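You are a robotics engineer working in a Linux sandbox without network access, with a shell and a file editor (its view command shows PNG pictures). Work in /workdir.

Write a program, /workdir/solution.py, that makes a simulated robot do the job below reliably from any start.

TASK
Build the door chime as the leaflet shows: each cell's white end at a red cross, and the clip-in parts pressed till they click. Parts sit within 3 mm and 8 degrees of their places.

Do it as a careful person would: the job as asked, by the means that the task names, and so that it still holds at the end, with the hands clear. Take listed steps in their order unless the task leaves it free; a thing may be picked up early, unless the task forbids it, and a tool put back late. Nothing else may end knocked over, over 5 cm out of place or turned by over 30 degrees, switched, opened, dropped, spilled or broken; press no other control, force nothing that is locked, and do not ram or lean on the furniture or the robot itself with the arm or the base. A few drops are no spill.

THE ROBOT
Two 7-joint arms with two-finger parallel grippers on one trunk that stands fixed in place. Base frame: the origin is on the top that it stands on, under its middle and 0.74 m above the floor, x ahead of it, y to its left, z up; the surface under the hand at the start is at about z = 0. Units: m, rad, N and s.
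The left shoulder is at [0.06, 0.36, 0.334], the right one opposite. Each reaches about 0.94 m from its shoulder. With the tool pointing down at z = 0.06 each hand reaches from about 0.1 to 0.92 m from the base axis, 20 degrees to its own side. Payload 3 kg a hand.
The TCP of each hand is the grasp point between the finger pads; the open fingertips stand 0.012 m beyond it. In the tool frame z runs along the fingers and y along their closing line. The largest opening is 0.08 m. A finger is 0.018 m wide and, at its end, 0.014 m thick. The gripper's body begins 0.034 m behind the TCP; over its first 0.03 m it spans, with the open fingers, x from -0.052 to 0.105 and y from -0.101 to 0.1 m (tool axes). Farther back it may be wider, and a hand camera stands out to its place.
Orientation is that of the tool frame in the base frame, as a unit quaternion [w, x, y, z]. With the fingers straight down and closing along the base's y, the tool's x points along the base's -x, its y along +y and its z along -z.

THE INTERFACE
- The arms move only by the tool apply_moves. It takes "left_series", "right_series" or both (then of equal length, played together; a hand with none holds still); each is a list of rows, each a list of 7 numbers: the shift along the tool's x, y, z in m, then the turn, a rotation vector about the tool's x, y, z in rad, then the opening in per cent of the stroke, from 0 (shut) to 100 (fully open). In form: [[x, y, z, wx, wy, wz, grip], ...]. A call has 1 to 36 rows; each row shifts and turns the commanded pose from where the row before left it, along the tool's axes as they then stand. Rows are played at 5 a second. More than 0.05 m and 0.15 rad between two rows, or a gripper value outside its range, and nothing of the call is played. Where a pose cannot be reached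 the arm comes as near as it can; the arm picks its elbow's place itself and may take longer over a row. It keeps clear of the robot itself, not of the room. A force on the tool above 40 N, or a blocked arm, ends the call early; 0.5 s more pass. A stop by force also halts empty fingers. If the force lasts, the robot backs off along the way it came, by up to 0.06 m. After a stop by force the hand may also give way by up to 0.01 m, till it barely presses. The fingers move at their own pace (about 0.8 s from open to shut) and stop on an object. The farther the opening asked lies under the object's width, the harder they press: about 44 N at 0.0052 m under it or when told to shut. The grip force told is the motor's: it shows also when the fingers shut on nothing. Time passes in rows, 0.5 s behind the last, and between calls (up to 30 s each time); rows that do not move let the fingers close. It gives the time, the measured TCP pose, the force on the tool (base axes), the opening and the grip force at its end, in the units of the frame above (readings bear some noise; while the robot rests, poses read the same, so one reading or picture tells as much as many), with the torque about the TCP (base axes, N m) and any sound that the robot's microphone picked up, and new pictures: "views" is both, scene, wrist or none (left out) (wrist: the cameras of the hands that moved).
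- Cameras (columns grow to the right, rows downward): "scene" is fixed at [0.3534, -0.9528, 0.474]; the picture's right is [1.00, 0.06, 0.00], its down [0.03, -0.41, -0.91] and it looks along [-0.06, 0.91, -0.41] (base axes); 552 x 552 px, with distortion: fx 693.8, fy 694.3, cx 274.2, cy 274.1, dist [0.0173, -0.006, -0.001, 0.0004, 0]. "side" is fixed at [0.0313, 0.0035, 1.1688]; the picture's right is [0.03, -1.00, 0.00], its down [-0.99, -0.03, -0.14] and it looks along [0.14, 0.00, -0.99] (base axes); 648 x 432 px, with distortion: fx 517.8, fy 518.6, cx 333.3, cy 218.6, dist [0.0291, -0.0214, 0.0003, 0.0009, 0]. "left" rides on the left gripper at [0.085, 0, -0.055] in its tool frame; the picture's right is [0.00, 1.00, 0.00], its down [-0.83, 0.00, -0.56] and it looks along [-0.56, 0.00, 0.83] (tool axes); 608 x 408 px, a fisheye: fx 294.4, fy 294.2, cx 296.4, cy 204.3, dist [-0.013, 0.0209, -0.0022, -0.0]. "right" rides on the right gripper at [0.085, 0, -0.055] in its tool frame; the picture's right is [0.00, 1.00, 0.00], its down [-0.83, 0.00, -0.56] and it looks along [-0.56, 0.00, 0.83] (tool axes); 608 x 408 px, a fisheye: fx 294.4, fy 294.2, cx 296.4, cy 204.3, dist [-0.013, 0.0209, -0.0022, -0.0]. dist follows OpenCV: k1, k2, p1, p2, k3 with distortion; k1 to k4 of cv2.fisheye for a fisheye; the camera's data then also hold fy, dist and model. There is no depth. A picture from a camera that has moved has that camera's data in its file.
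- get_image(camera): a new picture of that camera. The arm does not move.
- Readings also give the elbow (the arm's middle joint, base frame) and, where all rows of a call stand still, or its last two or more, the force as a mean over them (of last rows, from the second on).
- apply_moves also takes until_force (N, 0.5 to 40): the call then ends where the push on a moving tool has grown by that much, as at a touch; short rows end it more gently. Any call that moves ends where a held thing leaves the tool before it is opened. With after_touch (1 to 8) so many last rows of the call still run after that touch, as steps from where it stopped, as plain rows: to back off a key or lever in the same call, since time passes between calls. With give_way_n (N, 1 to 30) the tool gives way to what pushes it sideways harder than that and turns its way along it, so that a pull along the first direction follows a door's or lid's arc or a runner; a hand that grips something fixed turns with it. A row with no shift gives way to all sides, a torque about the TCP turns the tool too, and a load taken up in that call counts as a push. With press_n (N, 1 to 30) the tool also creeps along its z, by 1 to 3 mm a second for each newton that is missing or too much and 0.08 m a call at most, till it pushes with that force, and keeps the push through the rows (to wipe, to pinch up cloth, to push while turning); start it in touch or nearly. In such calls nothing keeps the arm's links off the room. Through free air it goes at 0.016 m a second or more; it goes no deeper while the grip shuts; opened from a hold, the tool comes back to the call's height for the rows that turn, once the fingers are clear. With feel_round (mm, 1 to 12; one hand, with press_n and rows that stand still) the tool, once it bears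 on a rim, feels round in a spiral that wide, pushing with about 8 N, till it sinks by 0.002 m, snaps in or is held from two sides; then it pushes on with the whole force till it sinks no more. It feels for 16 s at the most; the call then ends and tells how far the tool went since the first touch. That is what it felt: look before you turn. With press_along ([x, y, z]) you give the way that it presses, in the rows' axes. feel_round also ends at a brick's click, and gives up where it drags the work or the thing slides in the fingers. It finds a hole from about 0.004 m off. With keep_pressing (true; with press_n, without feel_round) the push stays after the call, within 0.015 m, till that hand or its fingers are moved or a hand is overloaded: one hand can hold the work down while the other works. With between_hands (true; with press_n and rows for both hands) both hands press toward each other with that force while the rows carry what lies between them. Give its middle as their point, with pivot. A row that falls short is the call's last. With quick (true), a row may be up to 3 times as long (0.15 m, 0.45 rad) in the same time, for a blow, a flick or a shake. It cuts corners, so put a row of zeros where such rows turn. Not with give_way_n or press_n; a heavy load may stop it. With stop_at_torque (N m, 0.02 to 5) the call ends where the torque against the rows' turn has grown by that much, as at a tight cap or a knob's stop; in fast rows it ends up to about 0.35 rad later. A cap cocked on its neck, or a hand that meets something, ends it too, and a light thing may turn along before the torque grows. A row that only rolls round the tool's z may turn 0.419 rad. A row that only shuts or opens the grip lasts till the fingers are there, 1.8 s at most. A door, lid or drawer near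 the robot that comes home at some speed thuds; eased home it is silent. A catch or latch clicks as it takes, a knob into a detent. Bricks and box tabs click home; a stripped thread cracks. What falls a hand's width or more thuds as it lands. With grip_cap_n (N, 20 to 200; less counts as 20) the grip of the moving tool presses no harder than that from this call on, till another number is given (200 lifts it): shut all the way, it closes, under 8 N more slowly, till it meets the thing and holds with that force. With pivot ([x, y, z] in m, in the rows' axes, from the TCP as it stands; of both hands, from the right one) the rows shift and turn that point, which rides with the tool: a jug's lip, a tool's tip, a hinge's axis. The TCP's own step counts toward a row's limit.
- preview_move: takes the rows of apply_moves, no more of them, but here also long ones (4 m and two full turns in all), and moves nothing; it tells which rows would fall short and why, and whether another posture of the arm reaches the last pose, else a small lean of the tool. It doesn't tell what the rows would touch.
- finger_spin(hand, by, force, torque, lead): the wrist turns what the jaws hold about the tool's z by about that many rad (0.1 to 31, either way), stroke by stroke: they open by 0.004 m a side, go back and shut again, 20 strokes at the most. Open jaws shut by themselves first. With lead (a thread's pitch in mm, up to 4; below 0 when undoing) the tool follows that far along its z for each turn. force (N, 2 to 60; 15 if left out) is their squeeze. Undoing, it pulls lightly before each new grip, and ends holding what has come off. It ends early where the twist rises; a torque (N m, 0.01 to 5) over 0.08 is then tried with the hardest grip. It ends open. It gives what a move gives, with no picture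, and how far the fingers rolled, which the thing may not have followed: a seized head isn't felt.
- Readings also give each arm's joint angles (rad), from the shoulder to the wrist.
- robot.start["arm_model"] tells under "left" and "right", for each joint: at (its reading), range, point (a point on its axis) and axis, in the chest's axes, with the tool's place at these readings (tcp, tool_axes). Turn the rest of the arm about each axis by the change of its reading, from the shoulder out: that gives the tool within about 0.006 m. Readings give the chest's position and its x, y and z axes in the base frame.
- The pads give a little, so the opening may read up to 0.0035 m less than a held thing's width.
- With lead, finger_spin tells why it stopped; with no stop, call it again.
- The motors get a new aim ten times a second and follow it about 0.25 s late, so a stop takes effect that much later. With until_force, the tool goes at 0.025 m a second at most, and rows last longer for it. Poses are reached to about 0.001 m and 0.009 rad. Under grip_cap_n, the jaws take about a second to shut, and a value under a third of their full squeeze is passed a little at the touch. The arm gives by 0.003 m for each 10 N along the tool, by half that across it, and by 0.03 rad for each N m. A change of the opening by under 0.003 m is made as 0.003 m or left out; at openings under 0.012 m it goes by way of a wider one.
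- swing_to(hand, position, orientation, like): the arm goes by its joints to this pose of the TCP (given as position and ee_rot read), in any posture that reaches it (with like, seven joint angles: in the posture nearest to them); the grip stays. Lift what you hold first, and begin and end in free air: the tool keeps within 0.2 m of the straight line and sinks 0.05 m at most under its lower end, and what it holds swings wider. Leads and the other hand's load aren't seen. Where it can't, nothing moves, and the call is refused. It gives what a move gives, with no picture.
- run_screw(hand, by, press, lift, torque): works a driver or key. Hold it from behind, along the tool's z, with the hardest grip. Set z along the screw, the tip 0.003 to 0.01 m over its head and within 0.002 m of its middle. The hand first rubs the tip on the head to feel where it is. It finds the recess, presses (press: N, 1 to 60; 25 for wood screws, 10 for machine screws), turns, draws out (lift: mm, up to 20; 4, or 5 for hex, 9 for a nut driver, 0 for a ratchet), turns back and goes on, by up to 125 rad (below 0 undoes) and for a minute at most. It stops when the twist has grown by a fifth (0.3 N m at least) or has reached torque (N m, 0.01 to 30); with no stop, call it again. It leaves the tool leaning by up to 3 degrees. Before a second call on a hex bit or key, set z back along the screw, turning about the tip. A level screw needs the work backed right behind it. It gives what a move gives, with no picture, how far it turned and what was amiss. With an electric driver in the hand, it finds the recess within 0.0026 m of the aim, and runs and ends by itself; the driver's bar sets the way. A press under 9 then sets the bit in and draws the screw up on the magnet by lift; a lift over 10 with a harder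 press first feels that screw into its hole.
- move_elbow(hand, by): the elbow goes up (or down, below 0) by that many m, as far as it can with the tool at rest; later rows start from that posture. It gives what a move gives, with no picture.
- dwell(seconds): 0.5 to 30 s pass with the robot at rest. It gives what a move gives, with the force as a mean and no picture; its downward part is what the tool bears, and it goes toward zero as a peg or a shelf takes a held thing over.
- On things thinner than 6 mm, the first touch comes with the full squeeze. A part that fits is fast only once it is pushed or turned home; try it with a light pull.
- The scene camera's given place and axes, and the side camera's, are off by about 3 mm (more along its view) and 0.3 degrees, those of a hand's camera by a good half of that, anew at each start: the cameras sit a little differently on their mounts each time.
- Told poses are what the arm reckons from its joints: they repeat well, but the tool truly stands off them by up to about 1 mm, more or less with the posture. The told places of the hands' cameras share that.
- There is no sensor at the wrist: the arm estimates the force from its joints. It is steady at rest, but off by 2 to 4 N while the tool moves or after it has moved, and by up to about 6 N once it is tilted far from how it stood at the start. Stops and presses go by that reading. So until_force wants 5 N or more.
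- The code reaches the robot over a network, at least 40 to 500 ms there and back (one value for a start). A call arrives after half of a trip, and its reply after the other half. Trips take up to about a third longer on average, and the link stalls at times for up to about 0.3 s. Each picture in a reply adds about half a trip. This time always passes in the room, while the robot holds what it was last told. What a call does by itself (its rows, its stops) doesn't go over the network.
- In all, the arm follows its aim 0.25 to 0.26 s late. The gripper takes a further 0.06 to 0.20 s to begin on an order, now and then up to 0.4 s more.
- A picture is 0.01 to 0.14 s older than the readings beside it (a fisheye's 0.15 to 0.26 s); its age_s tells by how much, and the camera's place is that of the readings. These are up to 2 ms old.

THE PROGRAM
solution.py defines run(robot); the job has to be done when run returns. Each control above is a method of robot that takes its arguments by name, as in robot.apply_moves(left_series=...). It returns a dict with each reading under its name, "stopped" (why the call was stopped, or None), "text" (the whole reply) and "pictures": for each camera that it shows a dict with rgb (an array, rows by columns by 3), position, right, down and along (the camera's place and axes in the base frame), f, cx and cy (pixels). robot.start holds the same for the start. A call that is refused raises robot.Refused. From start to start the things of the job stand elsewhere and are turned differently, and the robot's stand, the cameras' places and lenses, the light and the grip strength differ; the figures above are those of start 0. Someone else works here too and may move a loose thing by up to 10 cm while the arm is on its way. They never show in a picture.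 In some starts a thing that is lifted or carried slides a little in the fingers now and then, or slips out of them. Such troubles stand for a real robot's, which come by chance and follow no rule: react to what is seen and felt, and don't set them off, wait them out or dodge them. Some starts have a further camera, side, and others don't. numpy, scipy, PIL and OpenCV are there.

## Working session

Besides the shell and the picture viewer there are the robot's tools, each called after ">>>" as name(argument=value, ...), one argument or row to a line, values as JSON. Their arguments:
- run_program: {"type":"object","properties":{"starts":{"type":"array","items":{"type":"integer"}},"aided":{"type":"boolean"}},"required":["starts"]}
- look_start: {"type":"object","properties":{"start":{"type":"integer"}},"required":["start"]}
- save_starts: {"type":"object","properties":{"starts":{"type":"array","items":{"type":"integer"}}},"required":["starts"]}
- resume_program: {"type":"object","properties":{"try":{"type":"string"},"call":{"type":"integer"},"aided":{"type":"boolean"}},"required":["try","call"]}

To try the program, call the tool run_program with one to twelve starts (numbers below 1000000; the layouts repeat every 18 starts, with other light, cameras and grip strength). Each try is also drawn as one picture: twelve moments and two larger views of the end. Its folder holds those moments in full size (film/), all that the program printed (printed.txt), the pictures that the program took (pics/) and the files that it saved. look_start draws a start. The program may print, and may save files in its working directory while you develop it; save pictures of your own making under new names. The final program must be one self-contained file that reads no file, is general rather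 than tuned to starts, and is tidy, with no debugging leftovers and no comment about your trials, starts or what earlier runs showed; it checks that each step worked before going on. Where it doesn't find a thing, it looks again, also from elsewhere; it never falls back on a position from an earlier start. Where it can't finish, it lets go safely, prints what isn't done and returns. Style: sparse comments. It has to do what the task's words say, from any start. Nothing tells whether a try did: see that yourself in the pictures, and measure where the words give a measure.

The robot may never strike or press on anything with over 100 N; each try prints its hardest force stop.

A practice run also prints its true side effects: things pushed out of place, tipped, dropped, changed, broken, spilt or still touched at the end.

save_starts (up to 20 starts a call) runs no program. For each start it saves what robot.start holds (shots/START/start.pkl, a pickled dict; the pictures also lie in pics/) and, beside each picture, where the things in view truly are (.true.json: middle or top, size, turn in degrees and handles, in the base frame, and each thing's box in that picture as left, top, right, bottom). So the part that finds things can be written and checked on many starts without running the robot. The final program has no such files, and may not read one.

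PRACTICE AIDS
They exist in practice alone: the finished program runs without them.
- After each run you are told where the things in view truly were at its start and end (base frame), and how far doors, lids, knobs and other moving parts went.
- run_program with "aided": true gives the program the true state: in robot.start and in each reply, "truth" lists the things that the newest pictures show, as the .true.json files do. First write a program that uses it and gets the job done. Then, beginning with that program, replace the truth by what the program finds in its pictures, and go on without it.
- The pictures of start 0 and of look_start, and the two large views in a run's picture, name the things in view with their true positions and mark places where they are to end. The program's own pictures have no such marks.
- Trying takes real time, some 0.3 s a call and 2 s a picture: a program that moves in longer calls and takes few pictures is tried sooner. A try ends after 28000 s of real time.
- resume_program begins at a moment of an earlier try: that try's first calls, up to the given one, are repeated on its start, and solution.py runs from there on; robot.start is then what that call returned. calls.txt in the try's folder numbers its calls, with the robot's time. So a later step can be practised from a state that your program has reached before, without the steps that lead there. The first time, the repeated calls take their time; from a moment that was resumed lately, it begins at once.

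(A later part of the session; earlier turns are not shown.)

```bash
cd /workdir && cat src/c_view.py src/c_wfind.py; cat fb3.py; cat exp/log.py; cat exp/e12.py
```

```text
# ---------------------------------------------------------------- pictures

FIXED = 1e-6


def tone(colours):
    """Log colour with the brightness played down, so that shade counts less than paint."""
    logs = np.log(np.maximum(colours, 0) + 14)
    return logs - 0.55 * logs.mean(-1, keepdims=True)


def paint_cost(colours, paint):
    """How unlike the paint the colours are, allowing for any shade from a bright top to a dim side."""
    top, side = tone(SHADES[paint, 0]), tone(SHADES[paint, 1])
    away, run = tone(colours) - top, side - top
    share = np.clip(np.sum(away * run, -1) / (np.sum(run ** 2, -1) + 1e-9), -0.4, 1.4)
    return np.where(paint == UNKNOWN, 0.3, np.linalg.norm(away - share[..., None] * run, axis=-1))


@functools.cache
def paint_table():
    """The likeliest paint for each colour, in steps of four."""
    colours = np.indices((64, 64, 64)).transpose(1, 2, 3, 0) * 4 + 1.5
    return np.argmin([paint_cost(colours, paint) for paint in range(len(PAINTS))], 0).astype(np.uint8)


def balanced(image):
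    red, green, blue = np.log(image[::4, ::4].reshape(-1, 3) + 1).T
    wood = (green > 3.8) & (np.abs(red - green - 0.27) < 0.2) & (np.abs(green - blue - 0.5) < 0.25)
    if wood.sum() < 200:
        return image
    return image * (SHADES[WOOD, 0] / np.median(image[::4, ::4].reshape(-1, 3)[wood], 0)).astype(np.float32)


class View:
    """One picture from a hand's fisheye camera."""

    def __init__(self, picture, tool, opening, mount):
        self.image = balanced(picture["rgb"].astype(np.float32))
        self.focal = np.array([picture["f"], picture["fy"]])
        self.centre = np.array([picture["cx"], picture["cy"]])
        self.dist = np.array(picture["dist"], float)
        self.tool, self.hand, self.mount = tool, hand_shape(opening), mount

    @property
    def pose(self):
        return self.tool @ self.mount

    def paints(self):
        """The paint that each pixel seems to have."""
        colours = np.clip(cv2.GaussianBlur(self.image, (0, 0), 0.8), 0, 255).astype(int) // 4
        return paint_table()[colours[..., 0], colours[..., 1], colours[..., 2]]

    def wood(self):
        red, green, blue = np.log(cv2.GaussianBlur(self.image, (0, 0), 0.8) + 1).transpose(2, 0, 1)
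        wood = (np.abs(red - green - 0.29) < 0.14) & (np.abs(green - blue + 0.4 * green - 2.5) < 0.21)
        return cv2.morphologyEx(wood.astype(np.float32), cv2.MORPH_OPEN, np.ones((5, 5), np.uint8))

    def expected(self, scene):
        """The paint that the scene would show at each pixel."""
        height, width = self.image.shape[:2]
        pixels = np.stack(np.meshgrid(np.arange(1, width, 4) + 0.5, np.arange(1, height, 4) + 0.5), -1)
        paints = self.render(self.rays(pixels.reshape(-1, 2)), scene)[1].reshape(pixels.shape[:2]) * self.covers(pixels)
        return cv2.resize(paints.astype(np.uint8), (width, height), interpolation=cv2.INTER_NEAREST)

    def bend(self, angle):
        return angle * np.polyval(np.r_[self.dist[::-1], 1], angle ** 2)

    def project(self, points):
        local = apply(inverse(self.pose), points)
        radius = np.linalg.norm(local[..., :2], axis=-1) + 1e-12
        scale = self.bend(np.arctan2(radius, local[..., 2])) / radius
        return self.centre + self.focal * local[..., :2] * scale[..., None]

    def rays(self, pixels):
        flat = (pixels - self.centre) / self.focal
        radius = np.linalg.norm(flat, axis=-1) + 1e-12
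        angle = radius.copy()
        for _ in range(4):
            angle -= self.bend(angle) - radius
        return np.concatenate([flat * (np.sin(angle) / radius)[..., None], np.cos(angle)[..., None]], -1) @ self.pose[:3, :3].T

    def covers(self, pixels, border=3):
        size = np.array(self.image.shape[1::-1])
        return (np.all((pixels > border) & (pixels < size - 1 - border), -1)
                & (np.linalg.norm((pixels - self.centre) / self.focal, axis=-1) < 1.0))

    def sample(self, pixels, image=None):
        grid = pixels.astype(np.float32).reshape(len(pixels), -1, 2)
        colours = cv2.remap(self.image if image is None else image, grid, None, cv2.INTER_CUBIC, borderMode=cv2.BORDER_REPLICATE)
        return colours.reshape(*pixels.shape[:-1], -1)

    def render(self, rays, scene):
        """Depth, paint and colour of what each ray meets: the table, the hand, or one of the scene's (shape, pose)."""
        origin = self.pose[:3, 3]
        depth = origin[2] / np.maximum(-rays[:, 2], 1e-6)
        paint, rise = np.where(depth < 1.0, WOOD, UNKNOWN), np.ones(len(rays))
        for shape, pose in scene + [(self.hand, self.tool)]:
            reach, face = shape.cast(apply(inverse(pose), origin), rays @ pose[:3, :3])
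            nearer = reach < depth + 8 * MM * (paint == WOOD)
            depth[nearer], paint[nearer], rise[nearer] = reach[nearer], shape.paint[face[nearer]], shape.planes[face[nearer], :3] @ pose[2, :3]
        return depth, paint, shaded(paint, rise)

    def render_over(self, rays, shape, pose, behind):
        """Draws one more shape into a rendering; also tells which rays meet it."""
        depth, paint, colour = behind
        reach, face = shape.cast(apply(inverse(pose), self.pose[:3, 3]), rays @ pose[:3, :3])
        met = reach < depth + np.where(paint == UNKNOWN, 0, 4 * MM)
        own = shaded(shape.paint[face], shape.planes[face, :3] @ pose[2, :3])
        return np.where(met, reach, np.inf), np.where(met, shape.paint[face], paint), np.where(met[:, None], own, colour), met


def shaded(paint, rise):
    return SHADES[paint, 1] + (SHADES[paint, 0] - SHADES[paint, 1]) * np.clip(rise, 0, 1)[:, None]


class Outline:
    """The edges of a shape that a view should show, and where the picture has them."""

    def __init__(self, view, shape, pose, others, spacing=4.0):
        self.view = view
        origin = view.pose[:3, 3]
        pixel = np.linalg.norm(apply(pose, shape.middle) - origin) / view.focal[0]
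        points, runs = shape.edge_points(spacing * pixel)
        keep = view.covers(view.project(apply(pose, points)), 6)
        points, runs = points[keep], runs[keep]
        rays = apply(pose, points) - origin
        across = unit(np.cross(runs @ pose[:3, :3].T, rays))
        behind = view.render(unit(rays), others)
        sides = [view.render_over(unit(rays + across * side * 2e-5), shape, pose, behind) for side in (1, -1)]
        (depth_a, paint_a, colour_a, met_a), (depth_b, paint_b, colour_b, met_b) = sides
        inward = across @ pose[:3, :3] * (1.0 * met_a - met_b)[:, None]
        points = points + inward * shape.bevel * np.median(np.abs(inward), 1, keepdims=True)
        contrast = tone(colour_a) - tone(colour_b)
        keep = np.abs(np.minimum(depth_a, depth_b) - np.linalg.norm(rays, axis=1)) < 1.2 * MM
        keep &= (np.linalg.norm(contrast, axis=1) > 0.2) & (paint_a != UNKNOWN) & (paint_b != UNKNOWN)
        self.points, self.fold, self.contrast = points[keep], (paint_a == paint_b)[keep], unit(contrast[keep])
        self.own_side, self.own_paint = met_a[keep], np.where(met_a, paint_a, paint_b)[keep]
        here = apply(pose, self.points)
        run = unit(view.project(here + runs[keep] @ pose[:3, :3].T * 1e-4) - view.project(here))
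        self.normals = run[:, ::-1] * [1, -1]
        self.normals *= np.sign(np.sum(self.normals * (view.project(here + across[keep] * 1e-4) - view.project(here)), 1))[:, None]

    def search(self, pose, reach):
        """Looks along each normal, up to reach pixels, for the strongest step of the expected kind."""
        start = self.view.project(apply(pose, self.points))
        self.found, self.strength = start, np.zeros(len(start))
        if not len(start):
            return
        offsets = np.arange(-reach - 2.5, reach + 2.6, 0.5)
        line = start[:, None] + self.normals[:, None] * offsets[:, None]
        run = self.normals[:, None, ::-1] * [1, -1]
        colours = sum(self.view.sample(line + run * side) for side in (-1, 0, 1)) / 3
        inside = np.where(self.own_side[:, None, None], colours[:, 8:], colours[:, :-8])
        offsets, tones, colours = offsets[4:-4], tone(colours), colours[:, 2:-2]
        change, broad = tones[:, 6:-2] - tones[:, 2:-6], tones[:, 8:] - tones[:, :-8]
        likeness = np.clip(np.einsum("snkc,nc->snk", unit(np.array([change, broad])), self.contrast).max(0) * 2, 0, 1)
        likeness *= np.clip(2 - paint_cost(inside, self.own_paint[:, None]) / 0.35, 0, 1)
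        light = 130 * (np.maximum(colours, 0) / 130) ** 1.5
        slope = np.linalg.norm(light[:, 4:] - light[:, :-4], axis=2)
        middle = slope[:, 1:-1]
        peak = (middle >= slope[:, :-2]) & (middle > slope[:, 2:])
        worth = peak * np.sqrt(middle * np.linalg.norm(change, axis=2)[:, 1:-1]) * likeness[:, 1:-1]
        best = np.argmax(worth * np.exp(-0.5 * (offsets[1:-1] / reach) ** 2), 1)
        rows = np.arange(len(best))
        before, top, after = (slope[rows, best + k] for k in range(3))
        offset = offsets[best + 1] + 0.25 * (after - before) / np.maximum(2 * top - before - after, 1e-6) * (worth[rows, best] > 0)
        self.found = start + self.normals * offset[:, None]
        self.strength = np.clip((worth[rows, best] - 0.4) / 1.6, 0, 1) * np.where(self.fold, 0.5, 1)

    def misfit(self, pose):
        return np.sum((self.view.project(apply(pose, self.points)) - self.found) * self.normals, 1)


def robust_step(misfits, count, weights, scale, pull, sigma):
    """One Gauss-Newton step for misfits(step) in pixels; pull +- sigma is what the step should be otherwise."""
    now = misfits(np.zeros(count))
    slopes = np.stack([(misfits(step) - now) / 1e-5 for step in np.eye(count) * 1e-5], 1)
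    step = np.zeros(count)
    for _ in range(4):
        weight = weights / (1 + ((now + slopes @ step) / scale) ** 2) ** 2 / scale ** 2
        normal = slopes.T @ (slopes * weight[:, None]) + np.diag(sigma ** -2.0)
        step = np.linalg.solve(normal, pull / sigma ** 2 - slopes.T @ (weight * now))
    return step


def outlines_of(views, pieces, pose, others):
    """The outlines of a thing made of (shape, seat) pieces, with their points in the thing's own frame."""
    placed = [(shape, pose @ seat) for shape, seat in pieces]
    for view, (index, (shape, seat)) in itertools.product(views, enumerate(pieces)):
        outline = Outline(view, *placed[index], others + placed[:index] + placed[index + 1:])
        outline.points = apply(seat, outline.points)
        yield outline


def fit(views, shape, pose, others, sigma, reaches=(6, 3, 2), axes=np.eye(3), riders=()):
    """Refines a pose on the pictures' edges. sigma: how far it may shift along and turn about the given axes.

    Returns the pose, and the share of the expected edges that the pictures show."""
    start, basis, sigma = pose, np.kron(np.eye(2), axes), np.array(sigma, float)
    for reach in reaches:
        outlines = list(outlines_of(views, [(shape, np.eye(4)), *riders], pose, others))
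        for _ in range(2):
            for outline in outlines:
                outline.search(pose, reach)
            weights = np.concatenate([outline.strength for outline in outlines])
            if len(weights) < 8:
                return pose, 0.0

            def misfits(step):
                return np.concatenate([outline.misfit(nudged(pose, basis @ step)) for outline in outlines])
            pull = basis.T @ step_between(pose, start)
            pose = nudged(pose, basis @ robust_step(misfits, 6, weights, reach / 2, pull, sigma))
    plain = ~np.concatenate([outline.fold for outline in outlines])
    shown = (np.abs(misfits(np.zeros(6))) < 1) * np.minimum(2 * weights, 1)
    return pose, float(shown[plain].sum() / max(plain.sum(), 8))


def calibrate(views, plate, others):
    """Fits the camera's place on its hand, and the plate's place and turn, to views of the plate from several sides."""
    mount, moved = views[0].mount, np.zeros(9)
    sigma = np.array([5 * MM, 5 * MM, FIXED, FIXED, FIXED, 0.05] + 3 * [2 * MM])

    def misfits(step):
        for view in views:
            view.mount = shifted(mount, (moved + step)[6:])
        return np.concatenate([outline.misfit(nudged(plate, (moved + step)[:6])) for outline in outlines])

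    for reach in (8, 5, 3, 2):
        outlines = [Outline(view, PLATE, nudged(plate, moved[:6]), others, 8.0) for view in views]
        for outline in outlines:
            outline.search(nudged(plate, moved[:6]), reach)
        moved = moved + robust_step(misfits, 9, np.concatenate([outline.strength for outline in outlines]), reach / 2, -moved, sigma)
        misfits(np.zeros(9))
    return views[0].mount, nudged(plate, moved[:6])


# ---------------------------------------------------------------- finding things

ON_TABLE = (8 * MM, 8 * MM, FIXED, FIXED, FIXED, 0.2)
ASKEW = (8 * MM, 8 * MM, 6 * MM, 0.3, 0.3, 0.3)


def blobs(view, kind, paints, expected):
    """How far off, and where, a view has patches of those paints, of the size of such a part, that are not expected there."""
    accounted = cv2.dilate(np.isin(expected, (UNKNOWN, *paints)).astype(np.uint8), np.ones((5, 5), np.uint8))
    mask = cv2.morphologyEx((np.isin(view.paints, paints) & (accounted == 0)).astype(np.uint8), cv2.MORPH_OPEN, np.ones((3, 3), np.uint8))
    _, _, stats, centres = cv2.connectedComponentsWithStats(mask)
    places = []
    for area, ray in zip(stats[1:, cv2.CC_STAT_AREA], view.rays(centres[1:])):
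        distance = (view.pose[2, 3] - 0.015) / max(-ray[2], 1e-3)
        faces = 4 * kind.body.prod() / kind.body
        if distance < 0.65 and max(faces.min() / 4, faces.max() / 25) < area * (distance / view.focal[0]) ** 2 < 2.5 * faces.sum():
            places.append((distance, view.pose[:3, 3] + ray * distance))
    return places


class Patch:
    """A square of a view around a place, against which poses of a part are scored."""
    SIZE = 64

    def __init__(self, view, kind, place, others):
        self.view, self.kind = view, kind
        sight = place - view.pose[:3, 3]
        across = unit(np.cross(sight, view.pose[:3, 1]))
        self.steps = np.array([across, np.cross(unit(sight), across)]) * (2.6 * kind.shape.radius + 0.016) / self.SIZE
        self.rays = unit(sight + (np.indices((self.SIZE, self.SIZE)).reshape(2, -1).T - self.SIZE / 2) @ self.steps)
        self.behind = view.render(self.rays, others)
        pixels = view.project(view.pose[:3, 3] + self.rays)
        colours = view.sample(pixels)
        self.seen = view.covers(pixels) & (self.behind[1] != UNKNOWN)
        cost = paint_cost(colours, self.behind[1])
        plain = self.seen & (cost < 0.12)
        light = np.median(colours[plain].sum(1) / self.behind[2][plain].sum(1)) if plain.sum() > 200 else 1.0
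        self.tones = tone(colours / np.clip(light, 0.6, 1.3))
        self.background = np.minimum(cost, 0.4)

    def gains(self, colour):
        """For each pixel, how much better that colour explains it than what lies behind the part."""
        return self.seen * (self.background - np.minimum(np.linalg.norm(self.tones - tone(colour), axis=-1), 0.45) + 0.1)

    def gain(self, pose):
        """The summed gain of the part in that pose, and the area that it covers (square m)."""
        _, _, colour, met = self.view.render_over(self.rays, self.kind.shape, pose, self.behind)
        return np.array([self.gains(colour)[met].sum(), self.seen[met].sum()]) * np.sum(self.steps[0] ** 2)

    def slide(self, poses):
        """Shifts each pose level to where it explains the most; returns the gains and the shifted poses."""
        shape, origin, size = self.kind.shape, self.view.pose[:3, 3], self.SIZE
        paints, rises = np.repeat(np.unique(shape.paint), 3), np.tile([0, 0.5, 1], len(np.unique(shape.paint)))
        spectra = np.fft.rfft2(self.gains(shaded(paints, rises)[:, None]).reshape(-1, size, size))
        shifts = (np.indices((size, size)).reshape(2, -1).T + size // 2) % size - size // 2
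        found = []
        for pose in poses:
            depth, face = shape.cast(apply(inverse(pose), origin), self.rays @ pose[:3, :3])
            rise = np.round(2 * np.clip(shape.planes[face, :3] @ pose[2, :3], 0, 1)) / 2
            masks = np.isfinite(depth) & (shape.paint[face] == paints[:, None]) & (rise == rises[:, None])
            gains = np.fft.irfft2((spectra * np.fft.rfft2(masks.reshape(-1, size, size)).conj()).sum(0)).ravel()
            best = np.argmax(np.where(np.linalg.norm(shifts, axis=1) < size / 4, gains, -np.inf))
            sight = apply(pose, self.kind.centre) - origin
            moved = sight + shifts[best] @ self.steps
            found.append((gains[best], shifted(pose, moved * sight[2] / moved[2] - sight)))
        return found


class Sighting:
    """A fitted pose of a part. worth: colour evidence; quality: share of edges found; lead: its lead over other poses."""

    def __init__(self, kind, pose, patches, others, sigma):
        self.kind, self.sigma = kind, sigma
        self.pose, self.quality = fit([patch.view for patch in patches], kind.shape, pose, others, sigma, (5, 3, 2))
        gain, area = sum(patch.gain(self.pose) for patch in patches)
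        self.match, self.lead = gain / max(area, 1e-9), 1.0
        self.worth = gain * (1 + self.quality) * (0.9 if sigma is ASKEW else 1)

    def good(self):
        return self.quality > 0.5 and self.match > (0.05 if self.quality > 0.7 else 0.12)


def turn_between(kind, first, second):
    """The least turn between two poses of a part, leaving out what its symmetry hides."""
    if kind is CELL:
        return np.arccos(np.clip(first[:3, 0] @ second[:3, 0], -1, 1))
    if kind in (STRAP, SHORT_BAR, LONG_BAR):
        return np.arccos(np.clip(np.abs(np.sum(first[:3, :3] * second[:3, :3], 0)).min(), 0, 1))
    return min(gap(first @ twin, second)[1] for twin in kind.twins)


def identify(views, kind, place, others, floor=0.0, sigma=ON_TABLE, before=None):
    """Tries every way in which the part can lie where the last view shows that place. A tie goes to how it lay before."""
    def at(height):
        sight = place - views[-1].pose[:3, 3]
        return place + sight * (floor + height - place[2]) / sight[2]
    patches = [Patch(view, kind, at(0.015), others) for view in views]
    guesses = []
    for up in kind.rests:
        found = patches[-1].slide([kind.resting(up, yaw, at(kind.body @ np.abs(up)), floor) for yaw in np.arange(0, 360, 10) * DEG])
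        gains = np.array([gain for gain, _ in found])
        guesses += [found[peak] for peak in np.flatnonzero((gains >= np.roll(gains, 1)) & (gains > np.roll(gains, -1)))]
    guesses.sort(key=lambda guess: -guess[0])
    sightings = []
    for gain, pose in guesses:
        if len(sightings) < 8 and gain > 0.6 * guesses[0][0] and all(turn_between(kind, pose, s.pose) > 0.3 for s in sightings):
            sightings.append(Sighting(kind, pose, patches, others, sigma))
    if not sightings:
        return None
    for sighting in sightings:
        sighting.worth *= 1.03 if before is not None and sighting.pose[2, :3] @ before[2, :3] > 0.9 else 1
    best = max(sightings, key=lambda sighting: sighting.worth)
    rivals = [sighting.worth for sighting in sightings if turn_between(kind, sighting.pose, best.pose) > 0.5]
    best.lead = 1 - max(rivals, default=0) / max(best.worth, 1e-9)
    return best
from dev import *
import time,re,glob
def sc(v,kind): return [(s,p) for (s,p) in scene_of(v) if s is not kind.shape]+[(LEAFLET,v.d['leaflet'])]
def desc(kind,p): return p is not None and '%s yaw %.1f pitch %.1f roll %.1f'%((apply(p,kind.centre)*1e3).round(1),np.arctan2(p[1,0],p[0,0])/DEG,np.arcsin(p[2,0])/DEG,np.arccos(p[2,2])/DEG)
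CASES=[('72',(123,124),1,(.319,.286)),('72',(126,127),1,(.319,.286)),('76',(135,136),0,(.51,.22)),('76',(139,141),0,(.51,.22)),('76',(138,139),0,(.51,.22)),('73',(162,163),1,(.295,.21)),('78',(119,120),1,(.358,.19)),('70',(146,147),1,(.39,.25)),('70',(155,156),1,(.23,.17)),
 ('81',(150,151),0,(.485,.24)),('89',(154,155),0,(.485,.25)),('87',(139,140),1,(.41,.26)),('82',(112,113),1,(.36,.25)),('85',(138,139),1,(.46,.2)),('59',(172,173),1,(.29,.21)),('73',(167,168),0,(.495,.48))]
if __name__=='__main__':
  for run,fs,k,near in CASES:
    kind=BARS[k]; vs=[loadv(f'runs/023_start{run}/v{f:03d}.pkl') for f in fs]; t=time.time(); scene=sc(vs[0],kind)
    sp=[spot_bar(v,kind,np.array(near),scene,lambda p:True) for v in vs]
    print(run,fs,[(round(float(s),2),(top[:2,3]*1e3).round().tolist(),round(np.arctan2(top[1,0],top[0,0])/DEG)) for s,top in sp],'t %.1f'%(time.time()-t))
    top=max(sp,key=lambda o:o[0])[1]
    for lying in (0,1):
        s,p=measure_bar(vs,kind,top,scene,lying); print('    ',lying,'%.2f'%s,desc(kind,p))
        if lying and p is not None:
            p,q=fit(vs,kind.shape,p,scene,ASKEW,(6,3,2)); print('      fit %.2f'%q,desc(kind,p),'t %.1f'%(time.time()-t))


import pickle, time, os
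np.set_printoptions(precision=2, suppress=True, linewidth=200)
_log = open('log.txt', 'w', buffering=1); _clock = [0.0]; _count = [0]; _t0 = time.time(); B = [None]
def _show(a):
    if isinstance(a, np.ndarray) and a.shape == (6,): return '[%s mm | %s deg]' % (' '.join('%.1f' % v for v in a[:3] * 1e3), ' '.join('%.1f' % v for v in a[3:] / DEG))
    if isinstance(a, np.ndarray) and a.shape == (3,): return '(%s)' % ' '.join('%.0f' % v for v in a) if np.abs(a).sum() == 1 else '(%s mm)' % ' '.join('%.1f' % v for v in a * 1e3)
    if isinstance(a, (float, np.floating)): return '%.3g' % a
    if isinstance(a, tuple): return '<' + ' '.join(map(_show, a)) + '>'
    return str(a)
def note(*a):
    print('%6.1f' % _clock[0], *map(_show, a), file=_log)
_print = print
def print(*a, **k):
    _print(*a, **k)
    if 'file' not in k: note('PRINT', *a)
_snap = Arm.view
def _view(self, reply):
    view = _snap(self, reply); b = B[0]
    if not os.environ.get('NOSAVE'):
      with open('v%03d.pkl' % _count[0], 'wb') as f:
        pickle.dump(dict(image=view.image.clip(0, 255).astype(np.uint8), focal=view.focal, centre=view.centre, dist=view.dist, tool=view.tool, tcp=self.pose, angles=self.angles, mount=view.mount, width=self.width, side=self.side,
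                         held=self.held and (self.held.kind.name, self.held.in_hand), plate=b.plate, loose=[(p.kind.name, p.pose) for p in b.loose], seated=[(k.name, s) for k, s in b.seated], leaflet=b.leaflet), f)
    note('  [v%03d] %s real %.0f cpu %.0f' % (_count[0], self.side, time.time() - _t0, time.process_time())); _count[0] += 1
    return view
Arm.view = _view
_take = Arm.take
def _taken(self, reply):
    _clock[0] = reply['clock']
    if reply.get('stopped') or reply.get('heard'):
        note('   stop:', reply.get('stopped'), '| heard:', reply.get('heard'), '| F', np.array(reply[self.side + '_ft_force']).round(1).tolist(), 'z %.1f w %.1f' % (reply[self.side + '_position'][2] * 1e3, reply[self.side + '_width'] * 1e3))
    return _take(self, reply)
Arm.take = _taken
_init = Bench.__init__
def _made(self, robot):
    B[0] = self; _init(self, robot)
Bench.__init__ = _made
def _logged(cls, name):
    inner = getattr(cls, name)
    def outer(self, *a, **k):
        t = time.process_time()
        try:
            result = inner(self, *a, **k)
        except Trouble as trouble:
            note('    !', name, 'raised', trouble); raise
        if time.process_time() - t > 3 and cls is Planner or name in ('swing',): note('    .', name, getattr(self, 'side', ''), 'cpu', time.process_time() - t, result is not False)
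        return result
    setattr(cls, name, outer)
for _c, _n in ((Arm, 'swing_clear'), (Arm, 'travel'), (Planner, 'toward'), (Scout, 'look'), (Scout, 'search'), (Builder, 'set_down')): _logged(_c, _n)
_sc = Arm.swing_clear
def _swing_clear(self, room, goals):
    state = dict(side=self.side, angles=self.angles, pose=self.pose, room=room, goals=goals, boxes=self.boxes())
    try:
        return _sc(self, room, goals)
    except Trouble:
        state['room'] = dict(detail=vars(room.detail), bulk=vars(room.bulk), other=room.other); state['boxes'] = [vars(b) for b in state['boxes']]
        pickle.dump(state, open('noway%04d.pkl' % _clock[0], 'wb')); note('    noway goals', len(goals), self.angles.round(2).tolist(), self.pose[:3, 3]); raise
Arm.swing_clear = _swing_clear


TO_DROP = {}
_glide = Arm.glide
def _glide2(self, poses, look=False, **options):
    kind = self.held and self.held.kind
    if kind in TO_DROP and options.get('quick'):
        share = TO_DROP.pop(kind); poses = list(poses)
        count = int(round(share * len(poses)))
        if count: _glide(self, poses[:count], False, **options)
        note('FORCED DROP', kind.name, share, self.pose[:3, 3])
        self.opening = min(self.width + 0.012, 0.08); self.play([self.pose] * 2)
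        self.opening = 0.0; self.play([self.pose])
        raise Trouble('forced drop')
    return _glide(self, poses, look, **options)
Arm.glide = _glide2

def run(robot):
    rng = np.random.default_rng(int(abs(robot.start['left_position'][0]) * 1e5) + 1)
    TO_DROP[BARS[rng.integers(2)]] = rng.random()
    if rng.random() < 0.6: TO_DROP[CELL] = rng.random()
    builder = Builder(robot); given_up = []
    try:
        builder.survey()
        for i, (kind, place) in enumerate(STEPS):
            if any(p is place for k, p in builder.steps_left()):
                try:
                    builder.install(kind, place)
                except Trouble as trouble:
                    print('GAVE UP', i, trouble)
                    builder.free_hands()
        print('left:', [k.name for k, p in builder.steps_left()])
    except Trouble as trouble:
        print('stopped', trouble)
    builder.withdraw()
```

```bash
cd /workdir && sed -n '/^def under_top/,$p' src_bak8/c_xchart.py; cat dev.py | head -80; cat ed.py; cat mksub.py
```

```text
def under_top(kind, flat=False):
    """A bar's pose in the frame of its top, which is an edge or, if it lies flat, a face."""
    return frame(axes=rot(flat * np.pi / 2 * EX)) @ frame(-kind.centre - kind.body * (EY if flat else EZ))


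def find_bar(views, kind, chart, yaws, scene, allowed=True, flat=False):
    """Finds the top of a bar in the chart's plane; gives how much of its length shows, and its pose."""
    glints, shown = gather(views, [view.image @ GLINTS[kind] for view in views], chart.points, scene)
    half, contrast = (12, 50) if flat else (1, 20)
    flank = half + 2 + 3 * chart.cell / MM

    def strip(glint, known):
        beside = np.maximum(*(chart.over(glint, about(0.5), about(1, flank * side)) for side in (1, -1)))
        ridge = np.tanh(np.maximum(chart.over(glint, about(0.5), about(half)) - beside, 0) / contrast) - 0.25
        return chart.over(ridge * (chart.over(known, about(1), about(flank + 1)) > 0.99), about(kind.body[0] / MM), about(0.5)) / 0.75
    inside = np.linalg.norm(chart.offsets, axis=-1) < (chart.middle - 2) * chart.cell
    return chart.search([averaged(glints, shown), shown.any(0) & allowed & inside], strip, yaws)


def crossed(views, tops):
    """The top of a bar from what the views make of it: where their planes of sight cross."""
    origins, tops = np.array([view.pose[:3, 3] for view in views]), np.array(tops)
    normals = unit(np.cross(tops[:, :3, 0], tops[:, :3, 3] - origins))
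    ends = tops[:, :3, 3].mean(0) + np.outer((-0.08, 0.08), tops[:, :3, 0].mean(0))
    ends += (np.sum(normals * origins, 1) - ends @ normals.T) @ normals @ np.linalg.inv(normals.T @ normals + 0.003 * np.eye(3))
    along = unit(ends[1] - ends[0])
    across = unit(np.cross(EZ, along))
    return frame(ends.mean(0), np.c_[along, across, np.cross(along, across)])


def find_fallen_bar(views, kind, near, scene):
    """The pose of a bar that lies near a place in any way, and how that pose may vary; None if there is no bar."""
    chart = Chart(frame((*near[:2], 0.025)), 0.22, 1.5 * MM)
    score, top, flat = max(((*find_bar([view], kind, chart, np.arange(0, 180, 2), scene, flat=flat), flat)
                            for view in views for flat in (False, True)), key=lambda option: option[0])
    for reach, step in ((12, 0.75), (1.5, 0.25)):
        chart = Chart(top, 0.135, 0.5 * MM)
        near = np.abs(chart.offsets[..., 1]) < (3 * reach + 13 * flat + 8) * MM
        scores, tops = zip(*(find_bar([view], kind, chart, np.arange(-reach, reach + 0.1, step), scene, near, flat) for view in views))
        top = crossed(views, tops)
    note('fallen', score, flat, scores, top[:3, 3], top[2, 0] / DEG)
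    if max(scores) < 0.44 or min(scores) < 0.15:
        return None
    pose, sigma = top @ under_top(kind, flat), ASKEW
    if top[2, 3] + abs(top[2, 0]) * kind.body[0] < (8 if flat else 28.5) * MM:
        pose, sigma = kind.resting(EY if flat else EZ, np.arctan2(top[1, 0], top[0, 0]), top[:3, 3]), ON_TABLE
    return (fit(views, kind.shape, pose, scene, sigma, (12, 8, 5, 3, 2))[0] if flat else pose), sigma
import glob,os,pickle,sys
_g={}
def load_src(parts='abcdefghijkl'):
    code=''.join(open(f).read() for f in sorted(glob.glob('/workdir/src/*.py')) if os.path.basename(f)[0] in parts)
    open('/tmp/S.py','w').write(code)
    sys.path.insert(0,'/tmp'); sys.dont_write_bytecode=True
    import S; return S
S=load_src()
globals().update({k:v for k,v in vars(S).items() if not k.startswith('__')})
def pic(f):
    d=pickle.load(open(f,'rb')); return list(d['pictures'].values())[0]
def save(f,im): cv2.imwrite(f,np.ascontiguousarray(np.clip(im,0,255).astype(np.uint8)[...,::-1]))
def draw(view,items,k=3,centre=None,size=(200,150),gamma=0.8,raw=False):
    """items: (outline,pose)"""
    if centre is None: x0,y0,size=0,0,view.image.shape[1::-1]
    else: x0,y0=int(centre[0]-size[0]/2),int(centre[1]-size[1]/2)
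    M=np.array([[k,0,-x0*k+(k-1)/2],[0,k,-y0*k+(k-1)/2]],float)
    im=cv2.warpAffine(view.image,M,(int(size[0]*k),int(size[1]*k)),flags=cv2.INTER_CUBIC)
    im=(255*(np.clip(im,0,255)/255)**gamma).astype(np.uint8)
    for o,pose in items:
        p=view.project(apply(pose,o.points))@M[:,:2].T+M[:,2]
        ok=np.ones(len(p),bool) if raw else (np.abs(o.misfit(pose))<1)&(o.strength>0.2)
        for q,g in zip(p,ok): cv2.circle(im,(int(q[0]*16),int(q[1]*16)),14,(0,255,255) if g else (255,0,255),-1,cv2.LINE_AA,4)
    return im
def grid(ims,n):
    ims=list(ims)
    while len(ims)%n: ims.append(ims[0]*0)
    return np.vstack([np.hstack(ims[i:i+n]) for i in range(0,len(ims),n)])
np.set_printoptions(precision=2,suppress=True,linewidth=160)
def loadv(f):
    d=pickle.load(open(f,'rb')); v=View.__new__(View); v.image=d['image'].astype(np.float32)
    for k in ('focal','centre','dist','tool','mount'): setattr(v,k,d[k])
    v.hand=hand_shape(d['width']); v.d=d; return v
KINDS={k.name:k for k in KIT}
def scene_of(v,skip=None):
    d=v.d; L=[(PLATE,d['plate'])]+[(KINDS[n].shape,d['plate']@s) for n,s in d['seated']]+[(KINDS[n].shape,p) for i,(n,p) in enumerate(d['loose']) if i!=skip]
    return L
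def overlay(v,shape,poses,others,k=4,size=(130,110)):
    c=v.project(apply(poses[0],shape.middle)); out=[draw(v,[],k,c,size,0.6)]
    for p in poses:
        o=Outline(v,shape,p,others,3.0); o.search(p,2); out.append(draw(v,[(o,p)],k,c,size,0.6))
    return out
def mm(s): return '[%s | %s]'%(' '.join('%5.1f'%x for x in s[:3]*1e3),' '.join('%5.1f'%x for x in s[3:]/DEG))
def sub(f,a,b,n=1):
    f='/workdir/src/'+f; s=open(f).read(); assert s.count(a)>=1,(f,a); open(f,'w').write(s.replace(a,b) if n==0 else s.replace(a,b,n))
import sys,pickle,json,subprocess
picks=eval(sys.argv[1]); keys={round(float(pickle.load(open(f'shots/{s}/start.pkl','rb'))['left_position'][0]),4):v for s,v in picks.items()}
open('/tmp/sub.py','w').write(open(sys.argv[2] if len(sys.argv)>2 else 'exp/sub.py').read().replace('{KEYS}',repr(keys)))
subprocess.run(['./build.sh','exp/log.py','/tmp/sub.py']); print(keys)
```

```bash
cd /workdir && cat fake.py; cat fk.sh; cat l2.sh
```

```text
"""Offline stand-in for the robot: python fake.py START [faults] ; logs in /tmp/fk/START*/log.txt"""
import os,sys,pickle,time,glob
os.environ['OMP_NUM_THREADS']='1'
import numpy as np, cv2
cv2.setNumThreads(1)
from truth import things
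W='/workdir'
def load():
    code=''.join(open(f).read() for f in sorted(glob.glob(W+'/src/*.py')))+open(W+'/exp/log.py').read()
    open('S.py','w').write(code); sys.path.insert(0,os.getcwd()); sys.dont_write_bytecode=True
    import S
    for k in S.KIT: k.shape.bevel=0.0
    return S
def world(S,s):
    T=things(s)
    KN={'bar mount':S.MOUNT,'striker coil':S.COIL,'terminal block':S.TERMINAL,'chime cell':S.CELL,'cell strap':S.STRAP,'short resonator':S.SHORT_RESONATOR,'long resonator':S.LONG_RESONATOR,'long tone bar':S.LONG_BAR,'short tone bar':S.SHORT_BAR}
    OFF={S.MOUNT:180,S.COIL:0,S.TERMINAL:0,S.SHORT_RESONATOR:270,S.LONG_RESONATOR:270}
    bar=[t for t in T if t['name']=='long tone bar'][0]['centre']
    pl=[t for t in T if 'back plate' in t['name']] or [dict(centre=[bar[0]-.105,bar[1]-.285,0],yaw=-90)]
    plate=S.frame(np.r_[pl[0]['centre'][:2],S.PLATE_TOP],S.yawed(pl[0]['yaw']*S.DEG))
    t=[t for t in T if 'leaflet' in t['name']][0]; R=S.yawed(t['yaw']*S.DEG); leaflet=S.frame(np.r_[t['centre'][:2],0]-R@[0,.0965,0],R)
    parts=[]
    for t in T:
        if t['name'] in KN:
            k=KN[t['name']]; c=np.array(t['centre']); floor=S.TRAY_FLOOR if k is S.CELL else S.RACK_FLOOR if k in S.BARS else 0
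            yaw=(t['yaw']+(90 if k is S.CELL else 0))*S.DEG
            if k in OFF:
                q=k.resting(k.rests[0],0,c); yaw=(t['yaw']+OFF[k])*S.DEG-np.arctan2(q[1,2],q[0,2])
            p=S.Part(k,k.resting(S.EZ if k in S.BARS else k.rests[0],yaw,c,floor)); p.state='loose'; parts.append(p)
    return plate,leaflet,parts
class Fake:
    class Refused(Exception): pass
    def __init__(r,S,s,faults,seed):
        r.S=S; r.rng=np.random.default_rng(seed); r.faults=faults
        r.start=pickle.load(open(f'{W}/shots/{s}/start.pkl','rb')); r.st={k:v for k,v in r.start.items() if k not in('pictures','truth')}
        r.c={k:S.Chain(k,r.start['arm_model'][k]) for k in ('left','right')}
        r.q={k:r.c[k].angles(r.start[k+'_joint angles']) for k in r.c}
        r.w={k:.08 for k in r.c}; r.held={k:None for k in r.c}
        r.mount={k:S.nudged(S.CAMERA,r.rng.normal(0,[.0015]*3+[.0025]*3)) for k in r.c}
        r.plate,r.leaflet,r.parts=world(S,s)
        missing=S.KIT-__import__('collections').Counter(p.kind for p in r.parts)
        r.fixed=[]
        for p in r.parts:
            base=p.pose@S.frame()
            if p.kind is S.CELL: r.fixed.append((S.Shape([S.block((-43,43),(-18,18),(-4,0),'wood')]+[S.block((-43,43),(14*k,18*k),(0,6),'wood') for k in(1,-1)]),base))
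            if p.kind in S.BARS: r.fixed.append((S.Shape([S.block((x-8,x+8),(-25,25),(-6,0),'wood') for x in(50,-50)]+[S.block((x-8,x+8),(2*k,25*k),(0,9),'wood') for x in(50,-50) for k in(1,-1)]),base))
        r.fixed.append((S.Shape([S.block((-35,35),(-17,17),(0,60),'yellow')]),S.frame(r.plate[:3,3]*[1,1,0]+[.375,-.58,0])))
        r.fixed.append((S.Shape([S.Prism([(0,0),(193,0),(145,265)],0,S.about(210),'white')]),r.leaflet))
        for k in missing.elements():
            p=S.Part(k,k.resting(k.rests[0],r.rng.uniform(0,6),r.free_spot(r.plate[:3,3],.5))); p.state='loose'; r.parts.append(p)
        r.snap={k:r.rng.uniform(8,28) for k in S.KIT}
        P=r.start['pictures']['right']; r.cam={k:P[k] for k in('f','fy','cx','cy','dist')}
        v=r.mkview('right'); v.tool=np.eye(4); v.mount=np.eye(4)
        r.local=v.rays(np.stack(np.meshgrid(np.arange(608.),np.arange(408.)),-1)).astype(np.float32)
        r.cpu=time.process_time(); r.said=set(); r.rows=0
    def free_spot(r,near,radius,without=None):
        S=r.S; boxes=S.TRUNK+S.leaflet_boxes(r.leaflet)+S.bulk_box(S.PLATE,r.plate)
        for sh,po in r.fixed+[(p.kind.shape,p.pose) for p in r.parts if p is not without]: boxes=boxes+S.bulk_box(sh,po)
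        for _ in range(300):
            c=np.r_[near[:2]+r.rng.uniform(-radius,radius,2),.01]
            if np.linalg.norm(c[:2]-near[:2])<radius and c[0]>.09 and boxes.distances(c[None]).min()>(without.kind.shape.radius+.01 if without else .06): return c
    def log(r,*a): r.S.note('      FAKE',*a)
    def tool(r,k): return r.c[k].links(r.q[k])[7]
    def mkview(r,k):
        S=r.S; v=S.View.__new__(S.View); v.focal=np.array([r.cam['f'],r.cam['fy']]); v.centre=np.array([r.cam['cx'],r.cam['cy']]); v.dist=np.array(r.cam['dist'],float)
        v.tool=r.tool(k); v.mount=r.mount[k]; return v
    def picture(r,k):
        S=r.S; v=r.mkview(k); P=v.pose; o=P[:3,3]; rays=r.local@P[:3,:3].T.astype(np.float32)
        depth=o[2]/np.maximum(-rays[...,2],1e-6); hit=o+rays*depth[...,None]
        im=S.SHADES[S.WOOD,0]*(1+.05*np.sin(hit[...,1:2]*200))
        off=(hit[...,0]>r.plate[0,3]+.47)|(np.abs(hit[...,1]-r.plate[1,3])>.71)|(hit[...,0]<-.2); im[off]=(150,150,140); depth=depth+.007
        hb=S.hand_boxes(r.w[k]); hand=S.Shape([S.block(*[(1e3*(c-h*.98),1e3*(c+h*.98)) for c,h in zip(C,H)],'black') for C,H in zip(hb.centres[4:],hb.halves[4:])]+[S.block((-25,25),(-100,100),(-60,-34),'white')])
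        for sh,po in [(S.PLATE,r.plate),(hand,v.tool)]+r.fixed+[(p.kind.shape,p.pose) for p in r.parts]:
            oo=S.apply(S.inverse(po),o)
            for pr in sh.prisms:
                e=pr.edges; pts=S.apply(po,(e[:,:1]+(e[:,1:]-e[:,:1])*np.linspace(0,1,7)[:,None]).reshape(-1,3))
                if ((pts-o)@P[:3,2]).max()<0: continue
                px=v.project(pts); lo=np.maximum(px.min(0)-4,0).astype(int); hi=np.minimum(px.max(0)+5,(608,408)).astype(int)
                if (hi<=lo).any(): continue
                sl=np.s_[lo[1]:hi[1],lo[0]:hi[0]]
                N=pr.planes[:,:3]@po[:3,:3].T; slope=rays[sl]@N.T.astype(np.float32)+1e-9; reach=(pr.planes[:,3]-pr.planes[:,:3]@oo).astype(np.float32)/slope
                ent=np.where(slope<0,reach,-np.inf); enter=ent.max(-1); leave=np.where(slope>0,reach,np.inf).min(-1)
                m=(enter<leave)&(enter>0)&(enter<depth[sl]); f=ent.argmax(-1)[m]
                col=S.shaded(np.full(len(N),S.PAINTS.index(pr.paint)),N[:,2])*(1+.12*N[:,:1]+.06*N[:,1:2])
                if po is r.leaflet: col[:]=(190,185,175)
                depth[sl][m]=enter[m]; im[sl][m]=col[f]
        im=cv2.GaussianBlur(im.astype(np.float32),(0,0),.7)+r.rng.normal(0,2,im.shape)
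        T=S.shifted(v.tool@S.CAMERA,[.001,0,.001])
        return dict(r.cam,rgb=im.clip(0,255).astype(np.uint8),position=T[:3,3],right=T[:3,0],down=T[:3,1],along=T[:3,2])
    def begin(r):
        r.st['clock']+=min(time.process_time()-r.cpu,30); r.st['stopped']=None; r.st['heard']=None; r.st['pictures']={}
    def rep(r,k):
        T=r.tool(k); r.st[k+'_position']=T[:3,3]; r.st[k+'_ee_rot']=np.roll(r.S.Rotation.from_matrix(T[:3,:3]).as_quat(),1); r.st[k+'_joint angles']=r.c[k].readings(r.q[k]); r.st[k+'_width']=r.w[k]
        r.cpu=time.process_time(); return dict(r.st)
    def seat_near(r,p,pose,side=.0018):
        S=r.S
        if p.kind in S.BARS and pose[2,2]<0: pose=pose@S.frame(2*p.kind.centre,S.rot(np.pi*S.EX))
        for kind,seat in S.STEPS:
            if kind is p.kind:
                for tw in kind.twins:
                    goal=r.plate@seat@tw; d=pose[:3,3]-goal[:3,3]
                    turn=S.turn_between(kind,pose,goal) if kind is S.CELL else S.gap(pose,goal)[1]
                    if np.abs(d@goal[:3,:2]).max()<side and -.02<d[2]<.014 and turn<.2: return goal,d[2]
        return None,None
    def obstacles(r,without=()):
        S=r.S; L=[('plate',S.PLATE,r.plate)]+[('fixed',*f) for f in r.fixed[:-1]]+[(p.kind.name,p.kind.shape,p.pose) for p in r.parts if p not in without]
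        return [(n,S.Boxes.around(sh.bounds,po),sh,po) for n,sh,po in L]+[('leaflet',S.leaflet_boxes(r.leaflet),None,None)]
    def touching(r,k,T,obst):
        S=r.S; p=r.held[k]; boxes=S.hand_boxes(round(r.w[k],4)).carried(T[None])
        if p:
            goal,h=r.seat_near(p,T@p.in_hand)
            if goal is None: boxes=boxes+S.Boxes.around(p.kind.shape.bounds,T@p.in_hand,-.0004)
        if boxes.lowest().min()<-.0002: return 'table'
        for n,b,sh,po in obst:
            if sh is not None and np.linalg.norm(S.apply(po,sh.middle)-T[:3,3])>sh.radius+.17: continue
            if boxes.gaps(b).min()<-.0004: return n
    def grip(r,k,aim):
        S=r.S; T=r.tool(k); p=r.held[k]
        if p:
            if aim>r.w[k]+.002: r.release(k); r.w[k]=aim
            return
        if aim<r.w[k]-1e-4:
            for p in r.parts:
                L=S.inverse(T)@p.pose; c=S.apply(L,p.kind.centre); ax=max(S.AXES,key=lambda a:(L[:3,:3]@a)[1]); width=2*p.kind.body@np.abs(ax)
                if np.linalg.norm(c)>.1 or aim>width or abs(c[1])>r.w[k]/2 or width>r.w[k]+.001: continue
                sq=S.Rotation.align_vectors([S.EY],[L[:3,:3]@ax])[0].as_matrix()@L[:3,:3]; L=S.frame(c*[1,0,1]-sq@p.kind.centre,sq)
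                inside=np.all(np.abs(S.apply(S.inverse(L),S.PAD)-p.kind.centre)<p.kind.body,1).mean()
                if inside>.08:
                    r.held[k]=p; p.in_hand=L; p.state='held'; r.w[k]=width-r.rng.uniform(.0005,.002); r.log('grasp',p.kind.name,'pad %.2f'%inside); return
        r.w[k]=aim
    def release(r,k,dropped=False):
        S=r.S; p,r.held[k]=r.held[k],None
        if p in r.held.values(): return
        goal,h=r.seat_near(p,p.pose,.004 if p.kind in S.BARS else .0018)
        if p.state=='seated': p.pose=goal; return
        if goal is not None and not dropped:
            clip=p.kind.clips; p.pose=S.shifted(goal,.0025*clip*S.EZ); p.state='perched' if clip else 'seated'; r.log('released in seat',p.kind.name,p.state); return
        low=S.Boxes.around(p.kind.shape.bounds,p.pose).lowest().min(); up=S.up_axis(p.pose); c=p.centre
        along=S.EX if abs(up[0])<.5 else S.EY; a=p.pose[:3,:3]@along; yaw=np.arctan2(a[1],a[0])
        if low>.012 and p.kind in S.BARS and not hasattr(p,'fell2') and r.rng.random()<.7:
            p.fell2=True; mode=r.rng.integers(3); r.log('BARFALL',mode); p.state='loose'
            if mode<2: p.pose=p.kind.resting(S.EY,yaw+r.rng.normal(0,.05),c+[r.rng.choice([-.013,.013]),r.rng.normal(0,.004),0],.015); return
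            spot=r.free_spot(c,.25,p); p.pose=p.kind.resting(S.EZ,yaw+r.rng.normal(0,.5),spot); p.floor=0; return
        if low>.012:
            r.log('FALL',p.kind.name,low); up=p.kind.rests[r.rng.integers(len(p.kind.rests))]; yaw+=r.rng.normal(0,.7)
            for rad in (.05,.1,.2,.3):
                spot=r.free_spot(c,rad,p)
                if spot is not None: c=spot; break
            r.st['heard']='thud'
        p.pose=p.kind.resting(up,yaw,c,S.RACK_FLOOR*(p.kind in S.BARS and up[2]>.5 and low>.003)); p.state='loose'
    def mishaps(r,k,dt):
        S=r.S; p=r.held[k]; T=r.tool(k)
        if p and p.state=='held' and T[2,3]>.07:
            if 's' in r.faults and r.rng.random()<dt/25:
                step=np.r_[0,0,-r.rng.uniform(.001,.004),0,0,0]; step[:3]=T[:3,:3].T@step[:3]; step[1]=0; step[4]=r.rng.normal(0,.05); p.in_hand=S.nudged(p.in_hand,step); r.log('SLIDE',p.kind.name,step)
            if ('d' in r.faults and r.rng.random()<dt/70) or ('b' in r.faults and p.kind in S.BARS and not hasattr(p,'fell')):
                p.fell=True
                r.release(k,True); r.w[k]=0.0; r.st['stopped']='the held thing left the tool'; return True
        if p and 'p' in r.faults and not hasattr(r,'shoved') and np.linalg.norm((T[:3,3]-r.plate[:3,3])[:2])<.2 and T[2,3]>.09 and sum(q.state=='seated' for q in r.parts)>=r.rng.integers(4):
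            r.shoved=True; new=S.nudged(r.plate,np.r_[r.rng.uniform(.02,.05),r.rng.uniform(-.06,.06),0,0,0,r.rng.normal(0,.2)]); r.log('PLATE MOVED',S.step_between(r.plate,new))
            for q in r.parts:
                if q.state=='seated': q.pose=new@S.inverse(r.plate)@q.pose
            r.plate=new
        if not p and 'm' in r.faults and r.rng.random()<dt/25:
            near=[p for p in r.parts if p.state=='loose' and p.kind not in S.BARS+(S.CELL,) and .03<np.linalg.norm(p.centre-T[:3,3])<.12]
            if near:
                p=near[0]; c=r.free_spot(p.centre,.1,p)
                if c is not None: r.log('MOVED',p.kind.name,c-p.centre); p.pose=S.nudged(p.pose,np.r_[(c-p.centre)[:2],0,0,0,r.rng.normal(0,.3)])
    def apply_moves(r,views='none',until_force=None,quick=False,**kw):
        S=r.S; r.begin(); k='left' if 'left_series' in kw else 'right'; rows=np.array(kw.pop(k+'_series')); assert not kw,kw
        f=3 if quick else 1
        if not 0<len(rows)<=36 or np.linalg.norm(rows[:,:3],axis=1).max()>.05*f or np.linalg.norm(rows[:,3:6],axis=1).max()>.15*f: raise r.Refused('row too long')
        T=r.tool(k); r.st['clock']+=.8
        for row in rows:
            dt=max(.2,np.linalg.norm(row[:3])/.025 if until_force else 0)
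            if abs(row[6]*.0008-r.w[k])>.003 and not(r.held[k] and row[6]==0):
                if not row[:6].any(): dt+=.6
                r.grip(k,row[6]*.0008)
            r.st['clock']+=dt
            goal=T@S.frame(row[:3],S.rot(row[3:6])); obst=r.obstacles([r.held[k]])
            for P in S.line(T,goal,.0005 if until_force else .01,.1):
                p=r.held[k]; down=P[2,3]<r.tool(k)[2,3]-1e-6
                if p and until_force and down:
                    seat,h=r.seat_near(p,P@p.in_hand)
                    if seat is not None and p.kind.clips and h<.0025 and p.state=='held':
                        if until_force>r.snap[p.kind]: p.state='seated'; r.st['heard']='snap'; r.log('snap',p.kind.name,S.step_between(seat,P@p.in_hand))
                        else: r.st['stopped']='force'; break
                    if seat is not None and h<0: r.st['stopped']='force'; break
                hit=r.touching(k,P,obst) if until_force or P[2,3]<.25 else None
                if hit and until_force and down:
                    top=[p for p in r.parts if p.kind.name==hit and p.state=='perched' and np.linalg.norm((p.centre-P[:3,3])[:2])<.02]
                    if top and until_force>r.snap[top[0].kind]:
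                        top[0].state='seated'; top[0].pose=S.shifted(top[0].pose,-.0025*S.EZ); r.st['heard']='snap'; obst=r.obstacles(); r.log('pressed',hit)
                    else: r.st['stopped']='force'; r.log('touch',hit); break
                elif hit and (hit,round(r.st['clock']/10)) not in r.said: r.said.add((hit,round(r.st['clock']/10))); r.log('COLLISION',hit,P[:3,3])
                q=r.c[k].follow(r.q[k][None],P)[0]
                if r.c[k].slack(q)<0: r.log('JOINT LIMIT'); q=np.clip(q,r.c[k].low,r.c[k].high)
                r.q[k]=q
                if p and p.state=='held': p.pose=r.tool(k)@p.in_hand
            T=goal
            if r.st['stopped'] or (row[:6].any() and r.mishaps(k,dt)): break
        if views!='none': r.st['pictures']={k:r.picture(k)}; r.st['clock']+=.2
        return r.rep(k)
    def clear(r,k,q):
        S=r.S; o='left' if k=='right' else 'right'; N=S.Boxes.around([]); room=S.Room(r.c[k],N,N,N,r.c[o].links(r.q[o]),False); h=S.hand_boxes(.03)
        return (room.arm_gaps(q,h)[:,1]>.008)&(h.carried(r.c[k].links(q)[:,7]).gaps(S.TRUNK).reshape(len(q),-1).min(1)>.02)
    def preview_move(r,**kw):
        S=r.S; r.begin(); (key,rows),=kw.items(); k=key[:-7]; assert len(rows)<=36; T=r.tool(k); q=r.q[k][None]; ok=True
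        for row in np.array(rows):
            G=T@S.frame(row[:3],S.rot(row[3:6]))
            for P in S.line(T,G,.02,.1) if ok else ():
                q=r.c[k].follow(q,P); ok=ok and r.c[k].slack(q)[0]>0 and r.clear(k,q)[0]
            T=G
        q=r.c[k].postures(T); r.st['clock']+=.2; r.cpu=time.process_time()
        return dict(text='every row is in reach' if ok else 'would fall short: '+('another posture' if len(q) and r.clear(k,q).any() else 'no clear posture'))
    def get_image(r,camera):
        r.begin(); r.st['clock']+=.4; r.st['pictures']={camera:r.picture(camera)}; return r.rep(camera)
    def swing_to(r,hand,like,**kw):
        r.begin(); k=hand; q=r.c[k].angles(like)
        if q[3]<-2.88: raise r.Refused('folded')
        if not r.clear(k,np.linspace(r.q[k],q,12)[1:]).all(): raise r.Refused('meets itself')
        dt=.9+1.35*np.abs(q-r.q[k]).max(); r.st['clock']+=dt+.3; obst=r.obstacles([r.held[k]])
        for a in np.linspace(r.q[k],q,12):
            r.q[k]=a; T=r.tool(k); hit=r.touching(k,T,obst)
            if hit: r.log('COLLISION in swing',hit,T[:3,3])
            if r.held[k]: r.held[k].pose=T@r.held[k].in_hand
        r.mishaps(k,dt); return r.rep(k)
if __name__=='__main__':
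    s=int(sys.argv[1]); faults=sys.argv[2] if len(sys.argv)>2 else '-'; seed=int(sys.argv[3]) if len(sys.argv)>3 else 0
    d=f'/tmp/fk/{s}{faults}{seed}'; os.makedirs(d,exist_ok=True); T=things(s); things=lambda s:T
    os.chdir(d); S=load(); r=Fake(S,s,faults,seed*100+s); t=time.time()
    if os.environ.get('ONLY'):
        keep=eval(os.environ['ONLY']); left=S.Builder.steps_left
        S.Builder.steps_left=lambda b:[st for st in left(b) if [i for i,(k,p) in enumerate(S.STEPS) if p is st[1]][0] in keep]
    S.run(r)
    log=open('log.txt').read()
    print('RESULT',s,faults,seed,'seated',sum(p.state=='seated' for p in r.parts),'clock %.0f real %.0f'%(r.st['clock'],time.time()-t),{w:log.count(w) for w in('no way','refused','preview','again','COLLISION','JOINT LIMIT','FALL','MOVED','SLIDE','[v') if w in log})
#!/bin/bash
# fk.sh OUT "args1" "args2" ... : runs the stand-in, two at a time
out=$1; shift; cd /workdir; printf '%s\n' "$@" | xargs -P ${J:-2} -I{} sh -c 'python -u fake.py {} 2>&1 | sed "s/^/[{}] /"' > $out
#!/bin/bash
# l2.sh RUN from to
W=${W:-150} ./lg.sh runs/$1/log.txt | awk -v a=$2 -v b=$3 '$1>=a && $1<=b' | grep -v "\. swing\|refused\|! travel\|! swing" | sed -e 's/; the commanded[^[]*//' -e 's/stop: stopped in row \([0-9]*\) ([a-z]* hand):/stop r\1/'
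```

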